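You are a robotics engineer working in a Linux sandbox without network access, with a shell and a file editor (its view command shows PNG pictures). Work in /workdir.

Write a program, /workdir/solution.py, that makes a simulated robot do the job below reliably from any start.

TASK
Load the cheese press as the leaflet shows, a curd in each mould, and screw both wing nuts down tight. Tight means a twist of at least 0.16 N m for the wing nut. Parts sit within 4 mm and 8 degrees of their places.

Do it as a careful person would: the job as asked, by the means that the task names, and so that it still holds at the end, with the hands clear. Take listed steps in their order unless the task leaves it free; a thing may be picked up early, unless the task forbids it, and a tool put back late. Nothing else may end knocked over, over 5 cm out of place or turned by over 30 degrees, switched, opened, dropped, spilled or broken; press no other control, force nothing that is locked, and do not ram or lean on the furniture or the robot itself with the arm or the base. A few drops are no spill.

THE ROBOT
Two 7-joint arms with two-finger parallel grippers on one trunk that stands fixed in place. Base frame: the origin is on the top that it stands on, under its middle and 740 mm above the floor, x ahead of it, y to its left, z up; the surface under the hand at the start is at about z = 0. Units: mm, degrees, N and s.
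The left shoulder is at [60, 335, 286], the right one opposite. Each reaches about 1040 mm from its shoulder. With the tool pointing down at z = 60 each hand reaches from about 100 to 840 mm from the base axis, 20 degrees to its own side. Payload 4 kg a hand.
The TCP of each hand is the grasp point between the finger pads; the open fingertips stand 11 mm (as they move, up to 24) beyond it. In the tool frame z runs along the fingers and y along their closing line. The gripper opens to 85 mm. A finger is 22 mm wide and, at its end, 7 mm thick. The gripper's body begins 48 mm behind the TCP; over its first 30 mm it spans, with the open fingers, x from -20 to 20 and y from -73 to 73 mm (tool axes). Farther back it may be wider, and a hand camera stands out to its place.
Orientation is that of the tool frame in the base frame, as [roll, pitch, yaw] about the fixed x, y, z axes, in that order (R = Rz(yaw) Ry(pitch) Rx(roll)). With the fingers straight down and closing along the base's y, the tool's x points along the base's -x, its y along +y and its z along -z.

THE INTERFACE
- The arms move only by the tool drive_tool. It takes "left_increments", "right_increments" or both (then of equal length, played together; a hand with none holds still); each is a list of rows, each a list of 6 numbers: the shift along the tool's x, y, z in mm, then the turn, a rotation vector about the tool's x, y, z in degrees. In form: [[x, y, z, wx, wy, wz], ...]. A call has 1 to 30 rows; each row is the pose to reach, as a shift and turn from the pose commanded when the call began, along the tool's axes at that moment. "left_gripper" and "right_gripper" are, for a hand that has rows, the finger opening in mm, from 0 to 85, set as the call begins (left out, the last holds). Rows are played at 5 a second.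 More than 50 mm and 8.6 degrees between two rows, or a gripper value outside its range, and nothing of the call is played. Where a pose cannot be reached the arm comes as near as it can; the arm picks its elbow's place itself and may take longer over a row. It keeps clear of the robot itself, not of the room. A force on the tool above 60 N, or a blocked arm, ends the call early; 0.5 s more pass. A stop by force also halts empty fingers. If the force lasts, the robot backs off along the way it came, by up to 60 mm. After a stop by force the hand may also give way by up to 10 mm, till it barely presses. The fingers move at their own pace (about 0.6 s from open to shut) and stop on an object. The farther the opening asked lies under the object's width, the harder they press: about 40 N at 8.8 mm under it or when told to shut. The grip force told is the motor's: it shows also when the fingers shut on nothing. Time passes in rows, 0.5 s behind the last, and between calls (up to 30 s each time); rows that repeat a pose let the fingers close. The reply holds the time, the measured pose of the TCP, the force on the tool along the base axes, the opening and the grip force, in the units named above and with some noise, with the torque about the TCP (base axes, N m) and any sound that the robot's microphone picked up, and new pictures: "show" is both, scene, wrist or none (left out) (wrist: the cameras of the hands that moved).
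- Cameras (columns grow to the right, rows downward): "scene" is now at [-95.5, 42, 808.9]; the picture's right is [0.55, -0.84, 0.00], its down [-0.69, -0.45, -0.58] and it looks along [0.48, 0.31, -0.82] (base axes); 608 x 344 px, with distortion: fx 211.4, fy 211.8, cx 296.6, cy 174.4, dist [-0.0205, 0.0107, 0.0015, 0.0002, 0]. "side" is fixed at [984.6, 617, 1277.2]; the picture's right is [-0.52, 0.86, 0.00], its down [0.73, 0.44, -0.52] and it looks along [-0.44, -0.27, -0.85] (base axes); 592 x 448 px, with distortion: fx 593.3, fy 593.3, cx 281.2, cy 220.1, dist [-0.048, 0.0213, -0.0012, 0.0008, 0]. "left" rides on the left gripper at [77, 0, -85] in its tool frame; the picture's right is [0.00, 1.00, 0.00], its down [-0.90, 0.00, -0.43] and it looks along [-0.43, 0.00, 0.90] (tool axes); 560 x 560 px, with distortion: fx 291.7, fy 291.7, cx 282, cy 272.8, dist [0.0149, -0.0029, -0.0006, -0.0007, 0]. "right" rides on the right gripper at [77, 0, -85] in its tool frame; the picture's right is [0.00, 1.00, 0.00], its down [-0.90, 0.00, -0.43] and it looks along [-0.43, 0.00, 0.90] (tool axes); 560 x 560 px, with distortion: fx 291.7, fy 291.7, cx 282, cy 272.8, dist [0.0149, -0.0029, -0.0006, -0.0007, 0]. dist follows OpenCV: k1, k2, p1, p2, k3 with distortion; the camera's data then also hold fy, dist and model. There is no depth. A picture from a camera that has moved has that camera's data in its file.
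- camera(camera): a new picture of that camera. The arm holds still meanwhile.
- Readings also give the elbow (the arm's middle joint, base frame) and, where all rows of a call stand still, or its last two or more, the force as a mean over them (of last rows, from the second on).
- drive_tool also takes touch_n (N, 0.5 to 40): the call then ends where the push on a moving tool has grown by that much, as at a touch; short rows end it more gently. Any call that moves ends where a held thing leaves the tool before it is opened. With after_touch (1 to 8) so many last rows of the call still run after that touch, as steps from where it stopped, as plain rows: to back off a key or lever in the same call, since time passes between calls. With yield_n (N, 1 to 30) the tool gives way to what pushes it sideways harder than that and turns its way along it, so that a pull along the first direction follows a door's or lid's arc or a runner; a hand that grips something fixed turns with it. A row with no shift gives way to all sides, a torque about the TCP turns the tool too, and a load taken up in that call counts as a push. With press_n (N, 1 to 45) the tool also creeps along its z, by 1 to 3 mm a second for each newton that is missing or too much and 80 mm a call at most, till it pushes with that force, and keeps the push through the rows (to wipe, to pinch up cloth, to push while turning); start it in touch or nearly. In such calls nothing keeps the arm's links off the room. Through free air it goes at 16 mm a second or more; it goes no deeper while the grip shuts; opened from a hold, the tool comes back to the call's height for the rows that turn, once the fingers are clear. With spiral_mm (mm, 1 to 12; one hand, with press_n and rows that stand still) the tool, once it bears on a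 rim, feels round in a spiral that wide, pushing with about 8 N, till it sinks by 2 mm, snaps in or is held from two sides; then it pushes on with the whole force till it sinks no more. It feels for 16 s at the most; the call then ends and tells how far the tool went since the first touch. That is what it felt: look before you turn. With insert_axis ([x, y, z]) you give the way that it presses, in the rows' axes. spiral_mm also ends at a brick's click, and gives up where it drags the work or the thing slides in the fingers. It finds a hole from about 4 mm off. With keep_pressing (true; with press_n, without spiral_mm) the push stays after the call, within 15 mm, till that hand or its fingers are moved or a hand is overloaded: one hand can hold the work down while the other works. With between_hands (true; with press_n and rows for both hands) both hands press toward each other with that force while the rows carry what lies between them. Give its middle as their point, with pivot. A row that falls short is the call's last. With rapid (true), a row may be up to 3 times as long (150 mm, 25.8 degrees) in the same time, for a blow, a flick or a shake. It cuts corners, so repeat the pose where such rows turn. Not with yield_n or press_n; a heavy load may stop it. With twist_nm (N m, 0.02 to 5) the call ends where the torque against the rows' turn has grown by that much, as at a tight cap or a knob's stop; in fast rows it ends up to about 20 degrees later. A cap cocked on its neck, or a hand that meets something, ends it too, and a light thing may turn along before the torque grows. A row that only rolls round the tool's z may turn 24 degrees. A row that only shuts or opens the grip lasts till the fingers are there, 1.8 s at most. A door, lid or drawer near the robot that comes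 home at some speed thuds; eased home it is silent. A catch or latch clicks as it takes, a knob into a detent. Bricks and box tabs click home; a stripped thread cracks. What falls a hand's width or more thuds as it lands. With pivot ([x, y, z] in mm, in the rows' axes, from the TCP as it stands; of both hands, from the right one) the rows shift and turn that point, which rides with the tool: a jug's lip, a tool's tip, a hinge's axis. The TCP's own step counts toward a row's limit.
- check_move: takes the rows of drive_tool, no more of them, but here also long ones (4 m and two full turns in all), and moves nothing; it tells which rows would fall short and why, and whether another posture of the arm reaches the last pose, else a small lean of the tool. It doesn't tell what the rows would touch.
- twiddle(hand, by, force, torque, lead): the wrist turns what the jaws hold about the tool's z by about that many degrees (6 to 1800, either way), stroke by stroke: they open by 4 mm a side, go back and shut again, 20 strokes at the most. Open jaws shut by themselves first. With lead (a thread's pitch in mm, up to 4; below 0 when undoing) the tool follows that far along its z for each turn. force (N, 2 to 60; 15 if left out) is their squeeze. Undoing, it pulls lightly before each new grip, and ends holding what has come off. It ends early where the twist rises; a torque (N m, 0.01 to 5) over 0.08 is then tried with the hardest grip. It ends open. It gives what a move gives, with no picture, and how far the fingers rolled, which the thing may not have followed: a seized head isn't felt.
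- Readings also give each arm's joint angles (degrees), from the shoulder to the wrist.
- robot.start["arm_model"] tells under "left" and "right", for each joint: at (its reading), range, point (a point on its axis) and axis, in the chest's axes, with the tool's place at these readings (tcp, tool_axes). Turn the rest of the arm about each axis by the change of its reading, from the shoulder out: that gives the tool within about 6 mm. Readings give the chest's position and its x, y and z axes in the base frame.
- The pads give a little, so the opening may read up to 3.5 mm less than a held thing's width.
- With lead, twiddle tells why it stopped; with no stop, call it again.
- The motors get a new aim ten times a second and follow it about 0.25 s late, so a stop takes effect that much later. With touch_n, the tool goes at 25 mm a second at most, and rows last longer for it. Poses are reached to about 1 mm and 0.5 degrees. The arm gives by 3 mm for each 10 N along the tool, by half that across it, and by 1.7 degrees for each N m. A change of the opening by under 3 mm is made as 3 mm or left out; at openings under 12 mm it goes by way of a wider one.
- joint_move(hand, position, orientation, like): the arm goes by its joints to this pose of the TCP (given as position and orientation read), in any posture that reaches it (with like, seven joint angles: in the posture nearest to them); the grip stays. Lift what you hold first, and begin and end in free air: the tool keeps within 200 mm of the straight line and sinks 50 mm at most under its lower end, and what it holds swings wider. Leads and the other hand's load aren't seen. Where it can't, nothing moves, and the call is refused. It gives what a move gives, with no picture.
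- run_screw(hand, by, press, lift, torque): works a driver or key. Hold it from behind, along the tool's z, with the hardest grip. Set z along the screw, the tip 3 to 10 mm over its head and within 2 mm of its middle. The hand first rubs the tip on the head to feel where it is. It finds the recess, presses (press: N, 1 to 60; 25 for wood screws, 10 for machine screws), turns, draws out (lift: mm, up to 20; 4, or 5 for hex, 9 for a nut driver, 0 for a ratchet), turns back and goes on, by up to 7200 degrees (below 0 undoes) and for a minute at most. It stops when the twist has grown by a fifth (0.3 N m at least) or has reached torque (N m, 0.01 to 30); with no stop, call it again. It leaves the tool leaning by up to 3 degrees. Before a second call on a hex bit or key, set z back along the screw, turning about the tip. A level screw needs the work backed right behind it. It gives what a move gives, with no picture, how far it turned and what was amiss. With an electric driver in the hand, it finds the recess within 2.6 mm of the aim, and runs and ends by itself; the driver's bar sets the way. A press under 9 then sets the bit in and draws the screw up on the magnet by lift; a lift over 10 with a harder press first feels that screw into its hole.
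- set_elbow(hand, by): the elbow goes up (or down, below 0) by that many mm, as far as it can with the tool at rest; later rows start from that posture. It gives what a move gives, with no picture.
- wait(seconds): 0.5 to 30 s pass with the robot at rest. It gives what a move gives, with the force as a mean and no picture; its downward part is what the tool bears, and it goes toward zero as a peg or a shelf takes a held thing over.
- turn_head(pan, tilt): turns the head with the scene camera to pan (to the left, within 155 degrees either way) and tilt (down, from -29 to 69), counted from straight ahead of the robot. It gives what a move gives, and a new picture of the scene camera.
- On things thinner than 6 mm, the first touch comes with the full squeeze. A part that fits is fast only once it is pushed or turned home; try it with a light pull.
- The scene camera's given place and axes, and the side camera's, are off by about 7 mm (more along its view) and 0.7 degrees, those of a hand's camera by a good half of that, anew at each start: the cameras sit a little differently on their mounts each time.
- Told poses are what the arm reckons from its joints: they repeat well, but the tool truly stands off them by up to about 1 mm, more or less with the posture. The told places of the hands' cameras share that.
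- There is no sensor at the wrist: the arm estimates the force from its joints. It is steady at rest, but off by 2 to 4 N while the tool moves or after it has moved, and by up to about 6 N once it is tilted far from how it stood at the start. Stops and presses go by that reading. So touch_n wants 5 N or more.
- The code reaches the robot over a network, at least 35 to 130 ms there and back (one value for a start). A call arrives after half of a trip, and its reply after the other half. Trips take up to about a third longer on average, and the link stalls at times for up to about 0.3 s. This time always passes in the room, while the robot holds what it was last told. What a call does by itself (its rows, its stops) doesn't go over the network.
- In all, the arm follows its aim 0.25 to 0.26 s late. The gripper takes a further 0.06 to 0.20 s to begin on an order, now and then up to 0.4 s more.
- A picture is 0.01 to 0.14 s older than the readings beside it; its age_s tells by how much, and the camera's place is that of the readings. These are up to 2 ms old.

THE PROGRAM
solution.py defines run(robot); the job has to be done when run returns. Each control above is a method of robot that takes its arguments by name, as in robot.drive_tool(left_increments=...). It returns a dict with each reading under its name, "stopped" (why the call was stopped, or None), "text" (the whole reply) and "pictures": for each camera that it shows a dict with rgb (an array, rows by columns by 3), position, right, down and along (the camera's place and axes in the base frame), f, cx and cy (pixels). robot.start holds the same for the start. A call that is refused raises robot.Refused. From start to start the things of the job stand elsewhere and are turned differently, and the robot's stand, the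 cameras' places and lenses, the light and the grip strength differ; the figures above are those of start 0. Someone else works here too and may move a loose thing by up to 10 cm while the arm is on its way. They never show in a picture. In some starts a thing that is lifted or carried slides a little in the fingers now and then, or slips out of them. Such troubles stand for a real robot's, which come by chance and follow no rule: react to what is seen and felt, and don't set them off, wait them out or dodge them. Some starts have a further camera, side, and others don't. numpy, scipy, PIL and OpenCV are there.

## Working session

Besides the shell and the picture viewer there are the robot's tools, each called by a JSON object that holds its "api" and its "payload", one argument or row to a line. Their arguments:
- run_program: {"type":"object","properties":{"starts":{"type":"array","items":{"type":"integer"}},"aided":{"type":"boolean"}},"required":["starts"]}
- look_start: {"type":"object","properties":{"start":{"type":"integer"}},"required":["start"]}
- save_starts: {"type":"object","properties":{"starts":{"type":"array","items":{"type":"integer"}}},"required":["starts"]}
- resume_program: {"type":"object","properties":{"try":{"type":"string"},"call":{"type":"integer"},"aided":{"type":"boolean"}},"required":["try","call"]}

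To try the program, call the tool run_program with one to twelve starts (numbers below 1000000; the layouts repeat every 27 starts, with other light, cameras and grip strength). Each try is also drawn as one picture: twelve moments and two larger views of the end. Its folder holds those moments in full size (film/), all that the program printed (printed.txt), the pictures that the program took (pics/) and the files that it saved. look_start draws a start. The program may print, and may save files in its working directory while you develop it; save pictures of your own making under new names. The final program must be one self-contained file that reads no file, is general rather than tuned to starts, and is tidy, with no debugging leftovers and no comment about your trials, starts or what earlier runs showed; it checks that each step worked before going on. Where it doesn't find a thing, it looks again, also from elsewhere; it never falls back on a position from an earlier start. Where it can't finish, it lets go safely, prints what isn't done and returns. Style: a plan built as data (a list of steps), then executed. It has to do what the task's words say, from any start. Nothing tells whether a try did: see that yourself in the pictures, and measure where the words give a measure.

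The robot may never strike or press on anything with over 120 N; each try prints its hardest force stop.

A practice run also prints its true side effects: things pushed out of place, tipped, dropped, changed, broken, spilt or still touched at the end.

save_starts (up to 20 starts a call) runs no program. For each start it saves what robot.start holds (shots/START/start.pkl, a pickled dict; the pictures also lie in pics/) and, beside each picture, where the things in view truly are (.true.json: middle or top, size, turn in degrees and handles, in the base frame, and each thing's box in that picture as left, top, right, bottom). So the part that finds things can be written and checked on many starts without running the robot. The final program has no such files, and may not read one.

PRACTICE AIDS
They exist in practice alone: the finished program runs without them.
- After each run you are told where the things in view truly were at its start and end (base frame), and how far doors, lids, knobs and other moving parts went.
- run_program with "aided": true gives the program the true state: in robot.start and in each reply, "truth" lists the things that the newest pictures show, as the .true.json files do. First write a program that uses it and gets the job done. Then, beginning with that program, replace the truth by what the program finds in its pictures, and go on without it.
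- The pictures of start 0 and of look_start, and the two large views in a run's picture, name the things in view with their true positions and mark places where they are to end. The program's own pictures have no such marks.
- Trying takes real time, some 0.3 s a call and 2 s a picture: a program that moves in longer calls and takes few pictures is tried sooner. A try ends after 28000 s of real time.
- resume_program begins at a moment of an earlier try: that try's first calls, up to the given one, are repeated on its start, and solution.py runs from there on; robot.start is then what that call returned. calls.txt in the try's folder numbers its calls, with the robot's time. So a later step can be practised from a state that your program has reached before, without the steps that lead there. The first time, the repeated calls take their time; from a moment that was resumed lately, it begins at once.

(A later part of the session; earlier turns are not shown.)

```bash
cd /workdir && sed -n 1,330p src/f_plan.py
```

```text
# ---------------------------------------------------------------- the job as data

@dataclass(frozen=True, eq=False)
class Step:
    """A part goes onto the thing that an earlier step has set."""
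    name: str
    kind: Kind
    onto: str
    x: float            # along the thing it goes onto
    z: float            # the part's underside over that thing's
    entry: float        # how far over its place it first meets what guides it
    fall: float = 1.0   # how far over its place it is let go
    give: float = 2.5   # how much higher than that it may come to rest
    screw: bool = False

    @property
    def over(self):
        """The height over the point of letting go from which the part is lowered."""
        return self.entry - self.fall + 25


PLAN = [
    Step("tray", TRAY, "base", 0, 35, entry=10, fall=0),
    Step("first mould", MOULD, "tray", -MOULD_X, 4, entry=16, fall=0),
    Step("second mould", MOULD, "tray", MOULD_X, 4, entry=16, fall=0),
    Step("first curd", CURD, "first mould", 0, 4, entry=66, fall=29),
    Step("second curd", CURD, "second mould", 0, 4, entry=66, fall=29),
    Step("first follower", FOLLOWER, "first mould", 0, 58, entry=12),
    Step("second follower", FOLLOWER, "second mould", 0, 58, entry=12),
    Step("bar", BAR, "base", 0, 141, entry=76),
    Step("first spring", SPRING, "base", -ROD_X, 161, entry=56, give=14),
    Step("second spring", SPRING, "base", ROD_X, 161, entry=56, give=14),
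    Step("first washer", WASHER, "base", -ROD_X, 201, entry=16, give=9),
    Step("second washer", WASHER, "base", ROD_X, 201, entry=16, give=9),
    Step("first wing nut", NUT, "base", -ROD_X, ROD_TOP, entry=0, fall=0, screw=True),
    Step("second wing nut", NUT, "base", ROD_X, ROD_TOP, entry=0, fall=0, screw=True),
]


@dataclass(frozen=True)
class Hold:
    """The pads close to `shut` on a part this wide, between two heights along its axis."""
    width: float
    shut: float
    low: float
    high: float
    lean: float = 65.0          # how far the hand may lean against the part's axis as it fits it
    spots: tuple = ((0.0, 0.0),)


UPRIGHT_HOLDS = {
    TRAY: Hold(2.7, 0, 7, 20, 25, ((0, 43.6), (0, -43.6))),
    MOULD: Hold(58, 51, 45, 70, 35),
    CURD: Hold(48, 41.5, 41, 54, 25),
    FOLLOWER: Hold(24, 14, 21, 44, 35),
    BAR: Hold(36, 26, 3, 20, 45),
    SPRING: Hold(18, 8, 20, 40),
    WASHER: Hold(28, 18, 1.2, 8, 45),
    NUT: Hold(19, 9, 1.5, 12.5, 4),
}
LYING_HOLDS = {
    MOULD: Hold(58, 51, 30, 46, 0),
    CURD: Hold(48, 41.5, 21, 37, 0),
    FOLLOWER: Hold(24, 14, 24, 38, 0),
    SPRING: Hold(18, 8, 16, 32),
    WASHER: Hold(28, 18, 0, 8, 0),
    NUT: Hold(48, 38, 11, 27, 0),
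}
SELF_RIGHTING = {MOULD: 15, CURD: 15, FOLLOWER: 30, WASHER: 30}
START_TURN, STROKE = 270.0, 208.0
STRADDLE, CLEAR_OF_WINGS = 25.0, 62.0


# ---------------------------------------------------------------- planning

HOVER, LIFT = 55.0, 20.0
PADS = 18
CAMERA = np.array([[77, 0, -85], [-0.43, 0, 0.9]])
LEANS = (0, 12, -12, 24, -24, -35, 35, 45, -45, 55, 62)


def hand_balls(opening):
    """Balls (x, y, z, radius) that cover the hand, in the tool's axes; the first PADS are the fingertips."""
    y, tip = opening / 2, fingertip(opening)
    pads = [(x, y + 3.5, tip - z, 3.5) for x in (-7.5, 0, 7.5) for z in (3.5, 11, 19)]
    finger = [(x, *ball) for x in (-5, 5) for ball in
              [(y + 8, tip - 29, 8), (y + 18, tip - 45, 12), (y / 2 + 36, tip / 2 - 58, 16), (53, -66, 18)]]
    finger += [(x, y / 2 + 12, tip / 2 - 60, 8) for x in (-12, 12)]
    body = [(0, y, -70, 22) for y in (-18, 18)] + [(0, 0, -100, 38), (0, 0, -130, 38)]
    body += [(0, 0, z, 47) for z in (-165, -205, -250, -300)]
    body += [(48, 0, -100, 16), (72, 0, -92, 20), (87, 0, -92, 20), (-38, 0, -90, 20), (-38, 0, -106, 20)]
    body += [(x, y, -146, 20) for x in (45, 70) for y in (-28, 0, 28)]
    mirror = np.array([1, -1, 1, 1])
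    return np.r_[pads, pads * mirror, finger, finger * mirror, body]


def hand_over_table(pose, opening):
    """How far the hand could still go down."""
    balls = hand_balls(opening)
    return (carry(pose, balls[:, :3])[:, 2] - balls[:, 3] - np.where(np.arange(len(balls)) < PADS, 0.5, 3.5)).min()


def pad_place(lean, low, high, width):
    """Where the TCP is, ahead and up from a part's axis, when leaning pads cover it best from low to high."""
    x, z = np.meshgrid(np.linspace(-11, 11, 12), fingertip(width) - np.linspace(0, 30, 31))
    c, s = np.cos(np.radians(lean)), np.sin(np.radians(lean))
    ahead, up = x * c + z * s, x * s - z * c
    height = low - up.min()
    return -ahead[height + up <= high].mean(), height


def lying_grip(part, point, heading, lean, width):
    """Where the TCP is when the pads cover this point of a lying part."""
    forward, height = pad_place(lean, max(point[2] - 9, part.corners[:, 2].min() + 1.5), point[2] + 8, width)
    return np.r_[(point + forward * level(heading))[:2], height]


@dataclass
class Grasp:
    arm: Arm
    part: Thing
    pose: np.ndarray
    held: np.ndarray        # the part's pose in the tool's axes
    hold: Hold
    opening: float
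    cost: float = 0.0

    @property
    def lean(self):
        """The tool's lean when the part stands upright."""
        return float(np.degrees(np.arctan2(self.held[0, 2], -self.held[2, 2])))

    @property
    def load(self):
        """The part, with its place told in the tool's axes."""
        return Thing(self.part.kind, self.held)

    @property
    def release(self):
        return max(15, self.hold.width + 9)

    @property
    def depth(self):
        """From how high the fingers go down beside the part."""
        return self.part.corners[:, 2].max() - self.pose[2, 3] + fingertip(self.opening) + 10

    def following(self, before):
        """The grasp for the part as it is seen now, planned when it was thought to lie at `before`."""
        old, new = replace(self.part, pose=before), self.part
        pointer = 2 if new.tilt > 50 else 0
        yaw = wrap(bearing(new.pose[:3, pointer]) - bearing(before[:3, pointer])) if pointer or new.kind.period else 0
        if np.linalg.norm(new.middle - old.middle) > 6 or abs(yaw) > 12 or old.axis @ new.axis < 0.97:
            raise Trouble("it lies otherwise than was thought")
        return replace(self, pose=nudged(self.pose, old.middle, np.r_[new.middle - old.middle, 0, 0, yaw]))


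@dataclass
class Carry:
    """A grasp, and the tool pose at which the part is then let go: at its place if final, else on the table."""
    grasp: Grasp
    goal: np.ndarray
    cost: float
    final: bool


def cheapest(options):
    return min(filter(None, options), key=lambda option: option.cost, default=None)


@contextmanager
def supposing(thing, pose):
    before, thing.pose = thing.pose, pose
    try:
        yield
    finally:
        thing.pose = before


class Planner:
    """Finds grasps, places and ways that the arms can reach without touching anything."""

    def __init__(self, scene, arms):
        self.scene, self.arms, self.shunned = scene, arms, []

    def shun(self, arm, pose):
        self.shunned.append((arm, pose))

    def balls(self, arm, poses, opening):
        hand = hand_balls(opening)
        wrist, elbow = arm.wrist(poses), arm.posture(poses)[1]
        forearm = wrist[:, None] + np.linspace(0.2, 1, 5)[:, None] * (elbow - wrist)[:, None]
        upper_arm = elbow[:, None] + np.array([[0.22], [0.44]]) * (arm.shoulder - elbow)[:, None]
        centres = np.einsum("nij,mj->nmi", poses[:, :3, :3], hand[:, :3]) + poses[:, None, :3, 3]
        return np.concatenate([centres, forearm, upper_arm], 1), np.r_[hand[:, 3], 48, 48, 51, 56, 64, 62, 60]

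    def room(self, arm, poses, opening, ignore=(), load=None, ignore_pads=(), margin=0.0):
        """For each pose, how far the hand and its load stay from everything beyond the least that they need."""
        poses = np.asarray(poses)
        centres, radii = self.balls(arm, poses.reshape(-1, 4, 4), opening)
        needs = radii + np.where(np.arange(len(radii)) < PADS, 0.3, 3.0)
        if load is not None:
            points = load.kind.edges[::max(1, len(load.kind.edges) // 90), 0]
            points = np.r_[carry(load.pose, points), load.corners[::max(1, len(load.corners) // 24)]]
            flat = poses.reshape(-1, 4, 4)
            centres = np.concatenate([centres, np.einsum("nij,mj->nmi", flat[:, :3, :3], points) + flat[:, None, :3, 3]], 1)
            needs = np.r_[needs, np.zeros(len(points))]
        room = (centres[..., 2] - needs).min(1) - margin
        low, high = centres.min(1) - 90, centres.max(1) + 90
        for thing in self.scene.besides(*ignore):
            corners = thing.corners
            near = np.flatnonzero(((low < corners.max(0)) & (high > corners.min(0))).all(1))
            first, extra = (PADS, -4) if thing in ignore_pads else (0, 5 if thing in self.scene.robot else margin)
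            if len(near):
                gaps = thing.distance(centres[near, first:], 90.0) - needs[first:] - extra
                room[near] = np.minimum(room[near], gaps.min(1))
        for other in self.arms:
            if other is not arm:
                parked = other.parking[None]
                theirs, their_radii = self.balls(other, parked, 85)
                upper_arm = other.shoulder + np.linspace(0, 1, 8)[:, None] * (other.posture(parked)[1][0] - other.shoulder)
                theirs = np.r_[theirs[0, their_radii > 15], upper_arm]
                their_radii = np.r_[their_radii[their_radii > 15], np.full(8, 55)]
                big = np.flatnonzero(needs > 15)
                gaps = np.linalg.norm(centres[:, big, None] - theirs, axis=-1) - needs[big, None] - their_radii - 15
                room = np.minimum(room, gaps.min((1, 2)))
        return np.minimum(room, 40).reshape(poses.shape[:-2])

    def rate(self, arm, poses, opening, lifts, **options):
        """What it costs to come straight down onto each pose; infinite where that can't be done."""
        columns = shifted(poses[:, None], np.array(lifts, float)[:, None] * UP)
        ease = arm.ease(columns).min(1)
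        across = np.maximum(0, arm.posture(poses)[0][:, 0] - 72) / 12
        cost = np.where(ease > 0, np.maximum(0, 25 - ease) / 12 + across, np.inf)
        able = np.flatnonzero(ease > 0)
        if len(able):
            room = self.room(arm, columns[able], opening, **options)
            cost[able] += np.where(room.min(1) > 0, np.maximum(0, 7 - room[:, 1:].min(1)) / 5, np.inf)
        for other, pose in self.shunned:
            if other is arm:
                alike = (np.einsum("nij,ij->n", poses[:, :3, :3], pose[:3, :3]) > 2.8)
                cost += 2.5 * (alike & (np.linalg.norm(poses[:, :2, 3] - pose[:2, 3], axis=1) < 25))
        return cost

    def grasp_at(self, arm, part, heading, lean, spot):
        """The grasp with this heading and lean; the closing fingers set the part square to them."""
        ahead, closing = level(heading), level(heading - 90)
        square = np.degrees(np.cross(part.axis, unit(part.axis - closing * (part.axis @ closing))))
        pose = nudged(part.pose, part.middle, np.r_[0, 0, 0, square])
        slant = np.degrees(np.arctan2(pose[:3, 2] @ ahead, pose[2, 2]))
        if part.tilt < 50:
            hold = UPRIGHT_HOLDS[part.kind]
            forward, height = pad_place(lean + slant, hold.low, hold.high, hold.width)
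            position = carry(pose, [*spot, height]) + forward * np.cross(pose[:3, 2], closing)
        else:
            hold = LYING_HOLDS[part.kind]
            position = lying_grip(part, carry(pose, [0, 0, (hold.low + hold.high) / 2]), heading, lean, hold.width)
        tool = tool_pose(position, heading, lean)
        return Grasp(arm, part, tool, inverse(tool) @ pose, hold, min(85, hold.width + (20 if part.kind is TRAY else 15)),
                     (np.linalg.norm(square) / 8) ** 2)

    def headings(self, part):
        if part.kind.period and part.tilt < 50:
            return bearing(part.pose[:3, 0]) + np.array([0, 180])
        around = bearing(part.axis) + np.arange(0, 360, 15)
        return around[np.abs(level(around - 90) @ part.axis) < 0.15]

    def grasps(self, arm, part, leans=LEANS):
        """All grasps of this part that the arm can take."""
        holds = UPRIGHT_HOLDS if part.tilt < 50 else LYING_HOLDS
        if part.kind not in holds or np.linalg.norm(part.middle - arm.shoulder) > 1050:
            return []
        ways = [part, part.reversed()] if part.kind.reversible and part.tilt >= 50 else [part]
        grasps = []
        for way in ways:
            for heading in self.headings(way):
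                slant = np.degrees(np.arctan2(way.axis @ level(heading), way.axis[2])) if way.tilt < 50 else 0
                grasps += [replace(self.grasp_at(arm, way, heading, lean - slant, spot), part=part)
                           for lean in leans for spot in holds[part.kind].spots]
        return self.affordable(grasps, part)

    def end_grasps(self, arm, part):
        """The grasps of a lying part by its two ends that the arm can take."""
        length, grasps = np.ptp(part.kind.corners[:, 2]), []
        hold = Hold(length, 5 if part.kind is NUT else length - 6.5, 0, length, 0)
        for heading in bearing(part.axis) + np.array([90, -90]) if part.kind in LYING_HOLDS and abs(part.tilt - 90) < 12 else ():
            for lean in LEANS[:9]:
                tool = tool_pose(lying_grip(part, part.middle, heading, lean, length), heading, lean)
                grasps.append(Grasp(arm, part, tool, inverse(tool) @ part.pose, hold, min(85, length + 15), 1.5))
        return self.affordable(grasps, part)

    def affordable(self, grasps, part):
        """Adds to each grasp what its pose costs, and narrows the opening where room is scarce."""
        if not grasps:
            return []
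        arm, hold, opening = grasps[0].arm, grasps[0].hold, grasps[0].opening
        poses = np.array([grasp.pose for grasp in grasps])
        cost = self.rate(arm, poses, opening, (0, 6, 15, 32, HOVER), ignore_pads=[part])
        tight = np.flatnonzero(np.isinf(cost))
        if len(tight):
            cost[tight] = 1 + self.rate(arm, poses[tight], hold.width + 7, (0, 6, 15, 32, HOVER), ignore_pads=[part])
        able = np.flatnonzero(np.isfinite(cost))
        if len(able):
            cost[able[self.room(arm, poses[able], hold.width, ignore_pads=[part]) < 0]] = np.inf
        return [replace(grasp, opening=hold.width + 7 if i in tight else opening,
                        cost=grasp.cost + cost[i] + (heading_and_lean(grasp.pose)[1] / 40) ** 2)
                for i, grasp in enumerate(grasps) if np.isfinite(cost[i])]

    def seat(self, step):
        """The pose that the step's part is to take."""
        under = self.scene.placed[step.onto].pose
        return pose_of(carry(under, [step.x, 0, step.z]), turn(bearing(under[:3, 0]) * UP))

    def seatings(self, step, grasp, part):
        """The tool poses that set the held part at its place, with their costs, the best first."""
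        if abs(grasp.lean) > grasp.hold.lean:
            return []
        arm, seat = grasp.arm, shifted(self.seat(step), step.fall * UP)
        yaws = np.arange(0, 360, 180 if step.kind in (TRAY, BAR) else 10)
        poses = np.array([seat @ pose_of(rotation=turn(yaw * UP)) @ inverse(grasp.held) for yaw in yaws])
        cost = self.rate(arm, poses, grasp.release, np.r_[0, np.arange(8, step.over, 16), step.over], ignore=[part])
        if step.screw:
            cost += [0 if np.isfinite(c) and self.can_turn(arm, pose, START_TURN) else np.inf for pose, c in zip(poses, cost)]
        cost += (grasp.lean / 35) ** 2
        return [(cost[i], poses[i]) for i in np.argsort(cost) if np.isfinite(cost[i])]

    def aimed(self, step, grasp, like):
        """The tool pose nearest to a planned one that sets the part, as it is held now, at its place."""
        seat = shifted(self.seat(step), step.fall * UP)
        yaw = bearing((like @ grasp.held)[:3, 0]) - bearing(seat[:3, 0])
        if step.kind in (TRAY, BAR):
```

```bash
cd /workdir && sed -n 331,600p src/f_plan.py; cat hook.py; cat ed.py
```

```text
            yaw = 180 * round(yaw / 180)
        return seat @ pose_of(rotation=turn(yaw * UP)) @ inverse(grasp.held)

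    def can_turn(self, arm, pose, by):
        """Whether the hand can turn this far clockwise from the pose, within the wrist's range."""
        turned = np.array([pose @ pose_of(rotation=turn(angle * UP)) for angle in np.linspace(0, by, 13)])
        return arm.ease(turned).min() > 0 and self.room(arm, turned, CLEAR_OF_WINGS, self.scene.of(NUT)).min() > 0

    def turning_start(self, place, first):
        """An arm that can work a nut at this place, and the heading at which its strokes begin."""
        for arm in sorted(self.arms, key=lambda arm: arm is not first):
            start = bearing(place - arm.shoulder) + 140
            if self.can_turn(arm, tool_pose(place, start), 280):
                return arm, start
        raise Trouble("no arm can turn the nut")

    def headroom(self, arm, pose, opening, most):
        """How far the hand can go straight up from the pose, up to the given height."""
        lifts = np.linspace(0, max(most, 0), 13)
        poses = shifted(pose, lifts[:, None] * UP)
        room, ease = self.room(arm, poses, opening), arm.ease(poses)
        free = (room > min(0, room[0]) - 1) & (ease > min(3, ease[0]) - 1)
        return lifts[np.cumprod(free).sum() - 1]

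    def viewpoints(self, point, first, height):
        """Arms and tool poses at this height whose cameras look at the point, the handiest first."""
        options = []
        for arm in self.arms:
            poses = np.array([tool_pose(np.zeros(3), heading, lean) for heading in range(0, 360, 20) for lean in (0, 20, 45)])
            camera, along = poses[:, :3, :3] @ CAMERA[0], poses[:, :3, :3] @ CAMERA[1]
            poses[:, :3, 3] = point - camera + along * ((height + camera[:, 2] - point[2]) / along[:, 2])[:, None]
            for pose, cost in zip(poses, self.rate(arm, poses, 85, (-15, 0, 15))):
                if np.isfinite(cost):
                    options.append((cost + self.travel(arm, arm.aim, pose) + (arm is not first), arm, pose))
        return [option[1:] for option in sorted(options, key=lambda option: option[0])]

    def direct(self, step, part, arms=None, leans=LEANS):
        """The best way to take the part straight to its place, or None."""
        best = None
        for arm in arms or self.arms:
            known = {}
            for grasp in sorted(self.grasps(arm, part, leans), key=lambda grasp: grasp.cost):
                if best and grasp.cost > best.cost:
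                    break
                key = (round(grasp.lean), *np.round(inverse(grasp.held)[:2, 3] if part.kind in (TRAY, BAR) else []))
                if key not in known:
                    known[key] = self.seatings(step, grasp, part)
                if known[key]:
                    cost, goal = min(((cost + self.travel(arm, grasp.pose, goal), goal) for cost, goal in known[key]),
                                     key=lambda option: option[0])
                    best = cheapest([best, Carry(grasp, goal, grasp.cost + cost, True)])
        return best

    def travel(self, arm, start, end):
        a, b = arm.polar(start), arm.polar(end)
        return np.linalg.norm(end[:2, 3] - start[:2, 3]) / 800 + abs(a[3] - b[3]) / 500

    def free_spots(self, part):
        """Places on the bare table with room for the part and a hand."""
        x, y = np.meshgrid(np.arange(150, 900, 30), np.arange(-750, 750, 30))
        spots = np.r_[np.c_[x.ravel(), y.ravel(), np.full(x.size, 4)], [[*part.middle[:2], 4]]]
        gaps = self.elbow_room(spots, part) - min(part.kind.radius, 50)
        return spots[gaps > 25, :2], gaps[gaps > 25]

    def elbow_room(self, points, part):
        """How far points just over the table lie from other things and from a strip along its edge."""
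        gaps = [thing.distance(points, 150.0) for thing in self.scene.besides(part)]
        return np.min([*gaps, self.scene.on_table(points) - 45], axis=0)

    def settings(self, grasp, part, spot, lying=False):
        """The tool poses that set the held part down at a spot, upright or lying, with their costs."""
        arm, options = grasp.arm, []
        headings = np.arange(0, 360, 15)
        for left in {0, 0 if lying else SELF_RIGHTING.get(part.kind, 0)}:
            lean = np.sign(grasp.lean) * (abs(grasp.lean) - 90 * lying - left)
            if abs(grasp.held[1, 2]) > 0.7:
                lean = heading_and_lean(grasp.pose)[1]
            if abs(lean) > 70 or (left and abs(grasp.lean) < 50):
                continue
            poses = np.array([tool_pose(np.zeros(3), heading, lean) for heading in headings])
            corners = carry(poses[0] @ grasp.held, part.kind.corners)
            fall = max(0, corners[:, 2].min() - hand_over_table(poses[0], grasp.release))
            if fall > (10 if part.kind in SELF_RIGHTING else 0.5):
                continue
            middles = (poses @ grasp.held)[:, :3] @ np.r_[part.kind.middle, 1]
            poses = shifted(poses, np.c_[spot - middles[:, :2], np.full(len(poses), fall - corners[:, 2].min())])
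            cost = self.rate(arm, poses, grasp.release, (0, 8, 20, 38, HOVER), ignore=[part])
            outline = part.kind.edges[::5, 0]
            footprints = np.array([carry(pose @ grasp.held, outline) * [1, 1, 0] + 4 * UP for pose in poses])
            cost[self.elbow_room(footprints.reshape(-1, 3), part).reshape(len(poses), -1).min(1) < 15] = np.inf
            cost += left / 10 + fall / 4 + (lean / 60) ** 2 + np.array([self.travel(arm, grasp.pose, pose) for pose in poses])
            options += [(c, pose) for c, pose in zip(cost, poses) if np.isfinite(c)]
        return sorted(options, key=lambda option: option[0])

    def landing(self, grasp, part_pose):
        """The tool pose that gives the part this pose as it is held now, raised where the hand needs that."""
        pose = part_pose @ inverse(grasp.held)
        return shifted(pose, max(0, -hand_over_table(pose, grasp.hold.width)) * UP)

    def anywhere(self, grasp):
        """A tool pose that sets the held part down near by, standing or lying."""
        here = replace(grasp, pose=grasp.arm.aim)
        part = Thing(grasp.part.kind, here.pose @ grasp.held)
        for spot in self.handy_spots(part.middle[:2], part, grasp.arm, grasp.arm, 12):
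            for lying in (False, True):
                for _, goal in self.settings(here, part, spot, lying)[:1]:
                    return goal
        raise Trouble("there is no place to set the part down")

    def handy_spots(self, toward, part, giver, taker, count):
        """A few free spots, well apart, that are easy to reach for both arms and lie on the part's way."""
        spots, gaps = self.free_spots(part)
        reach = [np.linalg.norm(spots - arm.shoulder[:2], axis=1) for arm in (giver, taker)]
        way = np.linalg.norm(spots - part.middle[:2], axis=1) + np.linalg.norm(spots - toward, axis=1)
        effort = (way / 800 + np.maximum(0, 70 - gaps) / 30 + np.maximum(0, np.abs(reach[1] - 470) - 130) / 40
                  + np.maximum(0, np.abs(reach[0] - 520) - 170) / 60)
        chosen = []
        for spot in spots[np.argsort(effort)]:
            if len(chosen) < count and all(np.linalg.norm(spot - other) > 70 for other in chosen):
                chosen.append(spot)
        return chosen

    def takers(self, step, part):
        """The arms that could fit the part once they held it upright."""
        model, spot = Thing(part.kind, np.eye(4)), UPRIGHT_HOLDS[part.kind].spots[0]
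        return [arm for arm in self.arms
                if any(self.seatings(step, self.grasp_at(arm, model, 0, lean, spot), part) for lean in (0, 24))]

    def by_table(self, step, part):
        """The best way to stand the part on the table so that it can go to its place from there, or None."""
        best, takers = None, self.takers(step, part)
        for arm in self.arms:
            grasps = sorted(self.grasps(arm, part), key=lambda grasp: -grasp.cost)
            grasps = {round(grasp.lean / 10): grasp for grasp in grasps if abs(grasp.lean) < 70 + SELF_RIGHTING.get(part.kind, 0)}
            grasps = sorted(grasps.values(), key=lambda grasp: grasp.cost + max(0, abs(grasp.lean) - 55) / 8)[:3]
            for taker in takers if grasps else ():
                for number, spot in enumerate(self.handy_spots(self.seat(step)[:2, 3], part, arm, taker, 8)):
                    if not best or number < 2:
                        best = cheapest([best, *(self.stopover(step, part, grasp, spot, taker) for grasp in grasps)])
        return best

    def stopover(self, step, part, grasp, spot, taker):
        for cost, goal in self.settings(grasp, part, spot)[:8 if part.kind.period else 1]:
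            with supposing(part, part.kind.resting(UPRIGHT, *spot, bearing((goal @ grasp.held)[:3, 0]))):
                onward = self.direct(step, part, [taker], (0,) if step.screw else (0, 24))
            if onward:
                return Carry(grasp, goal, 2 + grasp.cost + cost + onward.cost, False)
        return None

    def aside(self, step, part):
        """The best way to lay the part on its side where it is easy to stand up, or None."""
        best = None
        for arm in self.arms:
            grasps = sorted(self.grasps(arm, part) + self.end_grasps(arm, part), key=lambda grasp: grasp.cost)
            for grasp in grasps[:3]:
                for number, spot in enumerate(self.handy_spots(self.seat(step)[:2, 3], part, arm, arm, 8)):
                    if best and number > 1:
                        break
                    for cost, goal in self.settings(grasp, part, spot, lying=True)[::2]:
                        if not best or 5 + grasp.cost + cost < best.cost:
                            with supposing(part, goal @ grasp.held):
                                onward = [next_grasp.cost + cost for taker in self.arms
                                          for next_grasp in self.grasps(taker, part, (-35, 35)) if abs(next_grasp.lean) < 60
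                                          for cost, _ in self.settings(next_grasp, part, spot)[:1]]
                            best = cheapest([best, onward and Carry(grasp, goal, 4 + grasp.cost + cost + min(onward), False)])
        return best

    def choose(self, step, parts):
        """What to do next with one of these parts, or None."""
        for _ in range(6):
            best = None
            for way, good_enough in ((self.direct, 5), (self.by_table, 11), (self.aside, np.inf)):
                best = cheapest([best, *(way(step, part) for part in parts)])
                if best and best.cost < good_enough:
                    break
            if not best or self.passable(step, best):
                return best
        return None

    def passable(self, step, option):
        """Whether the arm gets to the grasp and on from there. If not, these poses are shunned from now on."""
        grasp, arm = option.grasp, option.grasp.arm
        try:
            self.route(arm, arm.parking, shifted(grasp.pose, HOVER * UP), grasp.opening)
            self.route(arm, shifted(grasp.pose, LIFT * UP), shifted(option.goal, (step.over if option.final else LIFT) * UP),
                       grasp.hold.width, grasp.load, [grasp.part])
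            return True
        except Trouble:
            self.shun(arm, grasp.pose)
            self.shun(arm, option.goal)
            return False

    def route(self, arm, start, end, opening, load=None, ignore=()):
        """Poses from start to end: straight up, round the shoulder no higher than is needed, and straight down."""
        tops = [thing.corners[:, 2].max() for thing in self.scene.loose(TRAY, BAR, *SMALL_PARTS) if thing not in ignore]
        hanging = 25 if load is None else -(carry(start @ load.pose, load.kind.corners)[:, 2].min() - start[2, 3])
        floor = min(max(tops, default=25), 75) + 20 + hanging
        middle = (start[:3, 3] + end[:3, 3]) / 2
        sidesteps = [[shifted(end, 150 * level(way))] for way in range(0, 360, 45)]
        sidesteps += [[shifted(start, 150 * level(way))] for way in range(0, 360, 90)]
        detours = [[arm.from_polar([radius, bearing(middle - arm.shoulder), middle[2], twist, 0])]
                   for radius in (430, 300, 600) for twist in (0, 90, -90)]
        detours += [[shifted(start, 150 * level(a)), shifted(end, 170 * level(b))]
                    for a in range(0, 360, 90) for b in range(0, 360, 60)]
        best, least = None, np.inf
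        for number, stops in enumerate([[]] + sidesteps + detours):
            if best is not None and number > len(sidesteps) + 1:
                break
            corners = [start, *stops, end]
            way = np.array([start] + [pose for a, b in zip(corners, corners[1:]) for pose in arm.arc(a, b, 24, 7.6)])
            way[:, 2, 3] = floor if load is not None else np.maximum(floor, np.linspace(start[2, 3], end[2, 3], len(way)))
            if len(way) > least:
                continue
            poses = self.lifted(arm, way, start, end, opening, load, ignore)
            if poses is not None:
                cost = len(way) + np.maximum(0, poses[:, 2, 3] - way[0, 2, 3]).sum() / (60 if load is not None else 400)
                if cost < least:
                    best, least = poses, cost
                if not stops and (load is None or poses[:, 2, 3].max() < max(floor, end[2, 3]) + 45):
                    break
        if best is None:
            raise Trouble("there is no free way for the arm")
        return list(best)

    def lifted(self, arm, way, start, end, opening, load, ignore):
        """The way, raised over what stands in it and joined to its start and end, or None."""
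        margin, heights, waiting = 8 if load is not None else 14, np.full(len(way), np.nan), np.arange(len(way))
        for lift in np.arange(0, 330, 15):
            poses = shifted(way[waiting], lift * UP)
            free = arm.ease(poses) > 0
            if free.any():
                free[free] = self.room(arm, poses[free], opening, ignore, load, margin=margin) > 0
            heights[waiting[free]], waiting = poses[free, 2, 3], waiting[~free]
            if not len(waiting):
                break
        else:
            return None
        heights = np.lib.stride_tricks.sliding_window_view(np.pad(heights, 1, "edge"), 3).max(1)
        way = shifted(way, (heights - way[:, 2, 3])[:, None] * UP)
        ends = [start, *way, end]
        poses = np.array([pose for a, b in zip(ends, ends[1:]) for pose in straight(a, b, 30, 8.3)])
        room = self.room(arm, np.r_[poses, [start]], opening, ignore, load)
        return poses if arm.ease(poses).min() > min(0, arm.ease(start)) - 2 and room.min() > min(0, room[-1]) - 1 else None



import pickle, sys, time, traceback
np.set_printoptions(suppress=True, precision=1, linewidth=220)
_N={'cheese follower':FOLLOWER,'cheese mould':MOULD,'cheese press base':BASE,'coil spring':SPRING,'fresh curd':CURD,'leaflet':LEAFLET,'pressing bar':BAR,'thick washer':WASHER,'whey tray':TRAY,'wing nut':NUT,'slate board':SLATE,'peg board':PEG_BOARD}
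class _D: trail=[]; calls=0; pics=0; truth=[]; states=[]; job=None; f=None; t=0
def _log(*a):
    if _D.f is None: _D.f=open('log.txt','w')
    _D.f.write(f'[{_D.calls} p{_D.pics} {_D.t:.0f}s] '+' '.join(f'{x:.2f}' if isinstance(x,float) else str(x) for x in a)+'\n'); _D.f.flush()
_print=print
def print(*a):
    _log('PRINT',*a)
    if not str(a[0]).endswith(': done'): _print(*a)
_call=Link.call
def _c(self,name,**k):
    r=_call(self,name,**k); _D.calls+=1; _D.t=r.get('time',_D.t)
    if r.get('pictures'): _D.pics+=1; _D.truth=r.get('truth',[])
    if r.get('stopped'): _log('  stop',r['stopped'][:70],'z',[r[s+'_position'][2] for s in('left','right')])
    if name=='check_move' and 'fall short' in r['text']: _log('  check',r['text'][:300])
    _D.trail.append({'name':name,'args':{a:b for a,b in k.items() if 'incre' not in a},**{a:b for a,b in r.items() if a not in('pictures','truth','text')},**({'text':r['text']} if name=='set_elbow' else {})})
    for key in r:
        if 'sound' in key or 'heard' in key: _log('  sound',r[key])
    return r
Link.call=_c
def _err(th):
    c=[t for t in _D.truth if _N[t['name']] is th.kind]
    if not c: return ''
    t=min(c,key=lambda t:np.linalg.norm(th.middle-t['centre']))
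    m=th.middle if th.kind is not BASE else np.r_[th.middle[:2],t['centre'][2]]
    return f"err {m-t['centre']} ttilt {t['tilt']}"+(f" dyaw {(bearing(th.pose[:3,0])-t['yaw']+45)%90-45:.1f}" if th.kind.period else '')
_look=Bench.look
def _l(self):
    v=_look(self); sc=self.scene; names={id(t):n for n,t in sc.placed.items()}; fr=sys._getframe(1); st=[]
    while fr: st.append(fr.f_code.co_name); fr=fr.f_back
    _D.states.append(dict(call=_D.calls,pic=_D.pics,by=[s for s in st if s[0] not in'_<'][:3],side=self.working.side,tool=v.tool,mount=v.eye.mount.copy(),tints=None,
        things=[(t.kind.name,t.pose.copy(),names.get(id(t))) for t in sc.things],held=self.grasp and (self.grasp.part.kind.name,self.grasp.held.copy()),truth=_D.truth,step=getattr(_D,'step',None)))
    pickle.dump(_D.states,open('states.pkl','wb')) if _D.pics%25==0 else 0
    return v
Bench.look=_l
def _wrap(cls,name,before=None,after=None):
    f=getattr(cls,name)
    def _g(self,*a,**k):
        b=before(self,*a,**k) if before else None
        r=f(self,*a,**k)
        if after: after(self,r,b,*a,**k)
        return r
    setattr(cls,name,_g)
def _adv(s,step): _D.step=step.name; _log('=====',step.name)
_wrap(Job,'advance',_adv)
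_wrap(Bench,'survey',None,lambda s,r,b:_log('survey',len(s.scene.things),[k.name for k in s.scene.missing()],[e.mount[:3,3] for e in s.eyes.values()]))
_wrap(Planner,'choose',None,lambda s,r,b,*a:r and _log('plan',r.grasp.arm.side,r.grasp.part.middle,'tilt',round(r.grasp.part.tilt),'hl',np.array(heading_and_lean(r.grasp.pose)),'final' if r.final else r.goal[:3,3],'hl',np.array(heading_and_lean(r.goal)),float(r.cost)))
_wrap(Scene,'refine',lambda s,t,*a:t.middle,lambda s,r,b,t,v,*a:_D.states and _D.states[-1]['by'][0]=='pick' and len(a)>0 and _log(' refine',t.kind.name,float(t.score),t.middle-b,'tilt',float(t.tilt),_err(t)))
_wrap(Job,'pick',None,lambda s,r,b,*a:_log(' picked w',s.working.width,'F',s.working.reading('grasp_force'),'strain',float(s.working.strain())))
_fit=fit
def fit(things,*a,**k):
    _fit(things,*a,**k); _D.score=[t.score for t in things]
_wrap(Job,'check_hold',lambda s:s.grasp.held.copy(),lambda s,r,b:_log(' hold',float(_D.score[0]),'d',carry(s.grasp.held,s.grasp.part.kind.middle)-carry(b,s.grasp.part.kind.middle),'rot',Rotation.from_matrix(s.grasp.held[:3,:3]@b[:3,:3].T).as_rotvec(degrees=True),'w',s.working.width,_err(r.load[0])))
_wrap(Job,'check_press',lambda s,step,v:[s.scene.placed[n].middle for n in('base',step.onto)],lambda s,r,b,step,v:_log(' press',*[f"{n} {_D.score[0] if n==step.onto else 0:.2f} d {(s.scene.placed[n].middle-m)[:2]} {_err(s.scene.placed[n])}" for n,m in dict(zip(('base',step.onto),b)).items()]))
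_wrap(Job,'lower',None,lambda s,r,b,*a,**k:_log(' lower',float(r),'F',s.working.reading('ft_force')))
_wrap(Job,'verify',None,lambda s,r,b,step,p:_log(' verify',float(p.score),p.pose[:3,3]-s.planner.seat(step)[:3,3],_err(p)))
_wrap(Job,'start_thread',None,lambda s,r,b,*a:_log(' thread',r,s.working.pose[:3,3],s.working.reading('ft_force')))
_wrap(Arm,'roll',None,lambda s,r,b,by,*a,**k:(by>0) and _log(' roll',float(by),'Tz',s.reading('wrist_torque')[2],'w',s.width,'q7',s.reading('joint angles')[6],s.reading('ft_force')))
_wrap(Arm,'play',None,lambda s,r,b,p,*a,**k:k.get('rest')==3 and len(p)==1 and _log('  rest',s.pose[:3,3],s.reading('ft_force')))
_wrap(Scene,'search',None,lambda s,r,b,kind,v,around,radius,*a:_log(' search',kind.name,len(v),radius,r and (r.middle,round(r.tilt),round(r.score,2),round(r.look,2),_err(r))))
_run=run
def run(robot):
    t0=time.process_time()
    try: _run(robot)
    except Exception: _log(traceback.format_exc()); _print(traceback.format_exc()[-600:])
    finally:
        pickle.dump(_D.states,open('states.pkl','wb')); pickle.dump(_D.trail,open('trail.pkl','wb')); _log('END cpu',time.process_time()-t0)
def sub(p,*pairs):
    p='/workdir/'+p; s=open(p).read()
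    for a,b in pairs:
        assert a in s,(p,a)
        s=s.replace(a,b)
    open(p,'w').write(s)
```

```bash
cd /workdir && cat gp.py; cat st.py; cat ih.py; ls runs | tail -30
```

```text
from st import *
steps={s.name:s for s in PLAN}
VAR={'base':(0,(3,3,.01,.01,.01,1.5)),'baseZ':(0,(3,3,.2,.01,.01,1.5)),'base.3':(0,(.3,.3,.1,.01,.01,.3)),'grp':(1,(3,3,.01,.01,.01,1.5)),'grp.3':(1,(.3,.3,.01,.01,.01,.3)),'grpZ':(1,(.3,.3,.1,.01,.01,.3)),'grp6':(1,(.5,.5,.15,.04,.04,.3))}
res={k:[] for k in VAR}; lab=[]
for run in sys.argv[1:]:
    r=Run(run); P={}; cnt=0
    for x in r.S:
        if x['by'][0]=='pick': cnt=0
        if not(x['by'][:2]==['check_hold','insert'] or x['by'][0]=='verify'): continue
        cnt+=1
        if x['by'][0]!='verify' and cnt>2: continue
        v=r.view(x['pic']); sc=r.scene(x['pic']); st=steps[x['step']]; others=[t for t in sc.besides(*sc.placed.values()) if t.middle[2]<40 or t.kind is LEAFLET]
        new=[t for t in sc.things if t not in others and t not in sc.placed.values()]
        for name,(grp,slack) in VAR.items():
            pl=P.setdefault(name,{'base':replace(sc.placed['base'])}); b=pl['base']
            flat=pose_of(b.pose[:3,3]*[1,1,0],turn(bearing(b.pose[:3,0])*UP))@inverse(b.pose)
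            for t in pl.values(): t.pose=flat@t.pose
            seen=[replace(t) for t in pl.values()]; n=len(seen) if grp else 1
            fit(seen[:n],[v],others+new+seen[n:],slack,(5,3,2,2),as_one=True); best=max(t.score for t in seen[:n])
            if best>.35:
                d=seen[0].pose@inverse(b.pose)
                for t in pl.values(): t.pose=d@t.pose
            u=replace(pl[st.onto])
            if st.onto!='base':
                fit([u],[v],others+new+[t for t in pl.values() if t is not pl[st.onto]],(.15,.15,.01,.01,.01,.1),(3,2,2))
                if u.score>.45: pl[st.onto].pose=u.pose
            u=pl[st.onto]
            if x['by'][0]=='verify':
                part=Thing(st.kind,pose_of(carry(u.pose,[st.x,0,st.z-st.screw]),turn(bearing(new[0].pose[:3,0])*UP))); p0=part.pose
                fit([part],[v],others+list(pl.values()),(3,3,.01,.01,.01,10)); pl[st.name]=part
                if part.score<.3: part.pose=p0
            elif cnt==2:
                t=r.true(x['pic'],u); e=(u.middle-t['centre']); h=heading_and_lean(x['tool'])[0]
                res[name].append([e@level(h),e@level(h+90),best,b.pose[2,3]])
        if cnt==2 and x['by'][0]!='verify': lab.append((run[-2:],st.name,round(heading_and_lean(x['tool'])[1])))
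for k,v in res.items():
    v=np.array(v); print(k,'mean',v.mean(0),'sd',v.std(0),'max',np.abs(v).max(0),'minscore',v[:,2].min().round(2))
for i,l in enumerate(lab):
    if max(abs(res[k][i][0]) for k in res)>1.6 or res['grpZ'][i][2]<.5: print(l,[round(float(res[k][i][0]),1) for k in res],round(res['grpZ'][i][2],2))
from dev import *
import pickle
KINDS={k.name:k for k in NAMES.values()}
class Run:
    def __init__(s,run):
        s.run='runs/'+run if '/' not in run else run
        s.S=pickle.load(open(s.run+'/states.pkl','rb'))
        s.files=[f for f in sorted(glob.glob(s.run+'/pics/*.png'),key=lambda f:int(f.split('/')[-1].split('_')[0])) if not f.split('/')[-1].startswith('000')]
        s.eyes=new_eyes(); s.by={x['pic']:x for x in s.S}
        n=[x['pic'] for x in s.S if x['by'][0]=='round_of_views'][:26:2]
        for p in n: s.view(p)
    def view(s,pic):
        x=s.by[pic]; f=s.files[pic-1]; assert x['side'] in f,(f,x['side'])
        eye=s.eyes[x['side']]; eye.mount=x['mount'].copy(); v=View(picture(f),eye,x['tool']); v.x=x
        if x['held']: v.load=[Thing(KINDS[x['held'][0]],x['tool']@x['held'][1])]
        return v
    def scene(s,pic):
        sc=Scene([np.array([60,335,286.]),np.array([60,-335,286.])])
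        for k,p,n in s.by[pic]['things']:
            t=Thing(KINDS[k],p.copy()); sc.things.append(t)
            if n: sc.placed[n]=t
        return sc
    def true(s,pic,thing):
        c=[t for t in s.by[pic]['truth'] if NAMES[t['name']] is thing.kind]
        return min(c,key=lambda t:np.linalg.norm(thing.middle-t['centre'])) if c else None
def overlay(v,things,others,centre,half,size=560,reach=3):
    uv,l=v.project(centre); sc=size/(2*half)
    im=cv2.resize(v.rgb[...,::-1].copy(),None,fx=sc,fy=sc,interpolation=cv2.INTER_CUBIC)
    for t in things:
        tr=trace(t,v,[o for o in [*things,*others] if o is not t],reach)
        if tr is None: continue
        for (u,w),o,s in zip(v.project(tr[0])[0],tr[2],tr[3]):
            c=(128,128,128) if s<.3 else (0,255,0) if abs(o)<.7 else (0,0,255) if o>0 else (255,0,0)
            cv2.circle(im,(int(((u+.5)*sc-.5)*8),int(((w+.5)*sc-.5)*8)),10,c,-1,shift=3)
    return cv2.getRectSubPix(im,(size,size),tuple(map(float,(uv+.5)*sc-.5)))
def ortho(v,pose,z,xr,yr,s=6):
    X,Y=np.meshgrid(np.arange(xr[0],xr[1],1/s),np.arange(yr[1],yr[0],-1/s))
    im=sample(v.rgb,v.project(carry(pose,np.stack([X,Y,X*0+z],-1)))[0])[...,::-1].copy()
    for x in range(xr[0],xr[1],5):
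        cv2.line(im,(int((x-xr[0])*s),0),(int((x-xr[0])*s),6),(0,255,255))
        if x%10==0: cv2.putText(im,str(x),(int((x-xr[0])*s)-8,18),0,.4,(0,255,255))
    for y in range(yr[0],yr[1],5):
        cv2.line(im,(0,int((yr[1]-y)*s)),(6,int((yr[1]-y)*s)),(0,255,255))
        if y%10==0: cv2.putText(im,str(y),(8,int((yr[1]-y)*s)+4),0,.4,(0,255,255))
    return im
from st import *
import collections
RUNS=['022_start39','022_start40','022_start41','022_start4','022_start7']
def cases(runs=RUNS,most=3):
    for run in runs:
        r=Run(run); groups=[]
        for x in r.S:
            if not x['held']: continue
            if x['by'][0]=='pick': groups.append([])
            else: groups[-1].append(x)
        for g in groups:
            ds=[]
            for x in g:
                k=KINDS[x['held'][0]]; th=Thing(k,x['tool']@g[0]['held'][1]); t=r.true(x['pic'],th)
                ds.append(x['tool'][:3,:3].T@(t['centre']-th.middle)); x['tt']=t['tilt']
            ds=np.array(ds)
            for x,d in list(zip(g,ds))[:most]:
                near=np.abs(ds-d).max(1)<1.6
                yield run,r,x,Thing(KINDS[x['held'][0]],g[0]['held'][1].copy()),ds[near].mean(0)
if __name__=='__main__':
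  out=collections.defaultdict(list)
  for run,r,x,load,d in cases():
    c=r.view(x['pic']).from_tool(); down=-c.up; ax=np.stack([np.cross([0,1,0],down),[0,1,0],down],1); d=ax.T@d
    a=replace(load); fit([a],[c],(),(3,.3,.01,1 if a.kind is TRAY else .01,.3,.01),(5,3,2,2),axes=ax)
    B=[]
    for s in range(-1,15,2):
        b=replace(load,pose=shifted(load.pose,s*down)); fit([b],[c],(),(.01,.3,3,1 if a.kind is TRAY else .01,.3,.01),(4,3,2),axes=ax); B.append(b)
    b=max(B,key=lambda b:b.score); da=ax.T@(a.middle-load.middle); db=ax.T@(b.middle-load.middle)
    second=max([o.score for o in B if np.linalg.norm(o.middle-b.middle)>1.5],default=0)
    out[load.kind.name].append([d[0],d[1],d[2],a.score,da[0],da[1],b.score,db[2],second])
    if abs(d[2])>1.7 or abs(db[2]-d[2])>2: print(run[-2:],x['pic'],load.kind.name,'true',d.round(1),x['tt'],'A %.2f %.1f  B %.2f %.1f (%.2f)'%(a.score,da[0],b.score,db[2],second),Rotation.from_matrix(b.pose[:3,:3]@load.pose[:3,:3].T).as_rotvec(degrees=True).round(1))
  for k,v in out.items():
    v=np.array(v); v=v[np.abs(v[:,2])<1.7]
    print(k,len(v),'x prior %.2f+-%.2f  fit %.2f+-%.2f'%(v[:,0].mean(),v[:,0].std(),(v[:,0]-v[:,4]).mean(),(v[:,0]-v[:,4]).std()),'dy %.2f+-%.2f'%(v[:,5].mean(),v[:,5].std()),'zB %.2f+-%.2f'%(v[:,7].mean(),v[:,7].std()),'scoreA %.2f min %.2f second %.2f'%(v[:,3].mean(),v[:,3].min(),v[:,8].mean()))
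016_start1
017_start1
018_start0
018_start18
018_start5
019_start27
019_start28
019_start29
019_start30
019_start31
019_start32
019_start33
019_start34
019_start35
019_start36
019_start37
019_start38
020_start0
020_start10
020_start2
021_start1
021_start3
021_start4
021_start7
022_start39
022_start4
022_start40
022_start41
022_start42
022_start7
```

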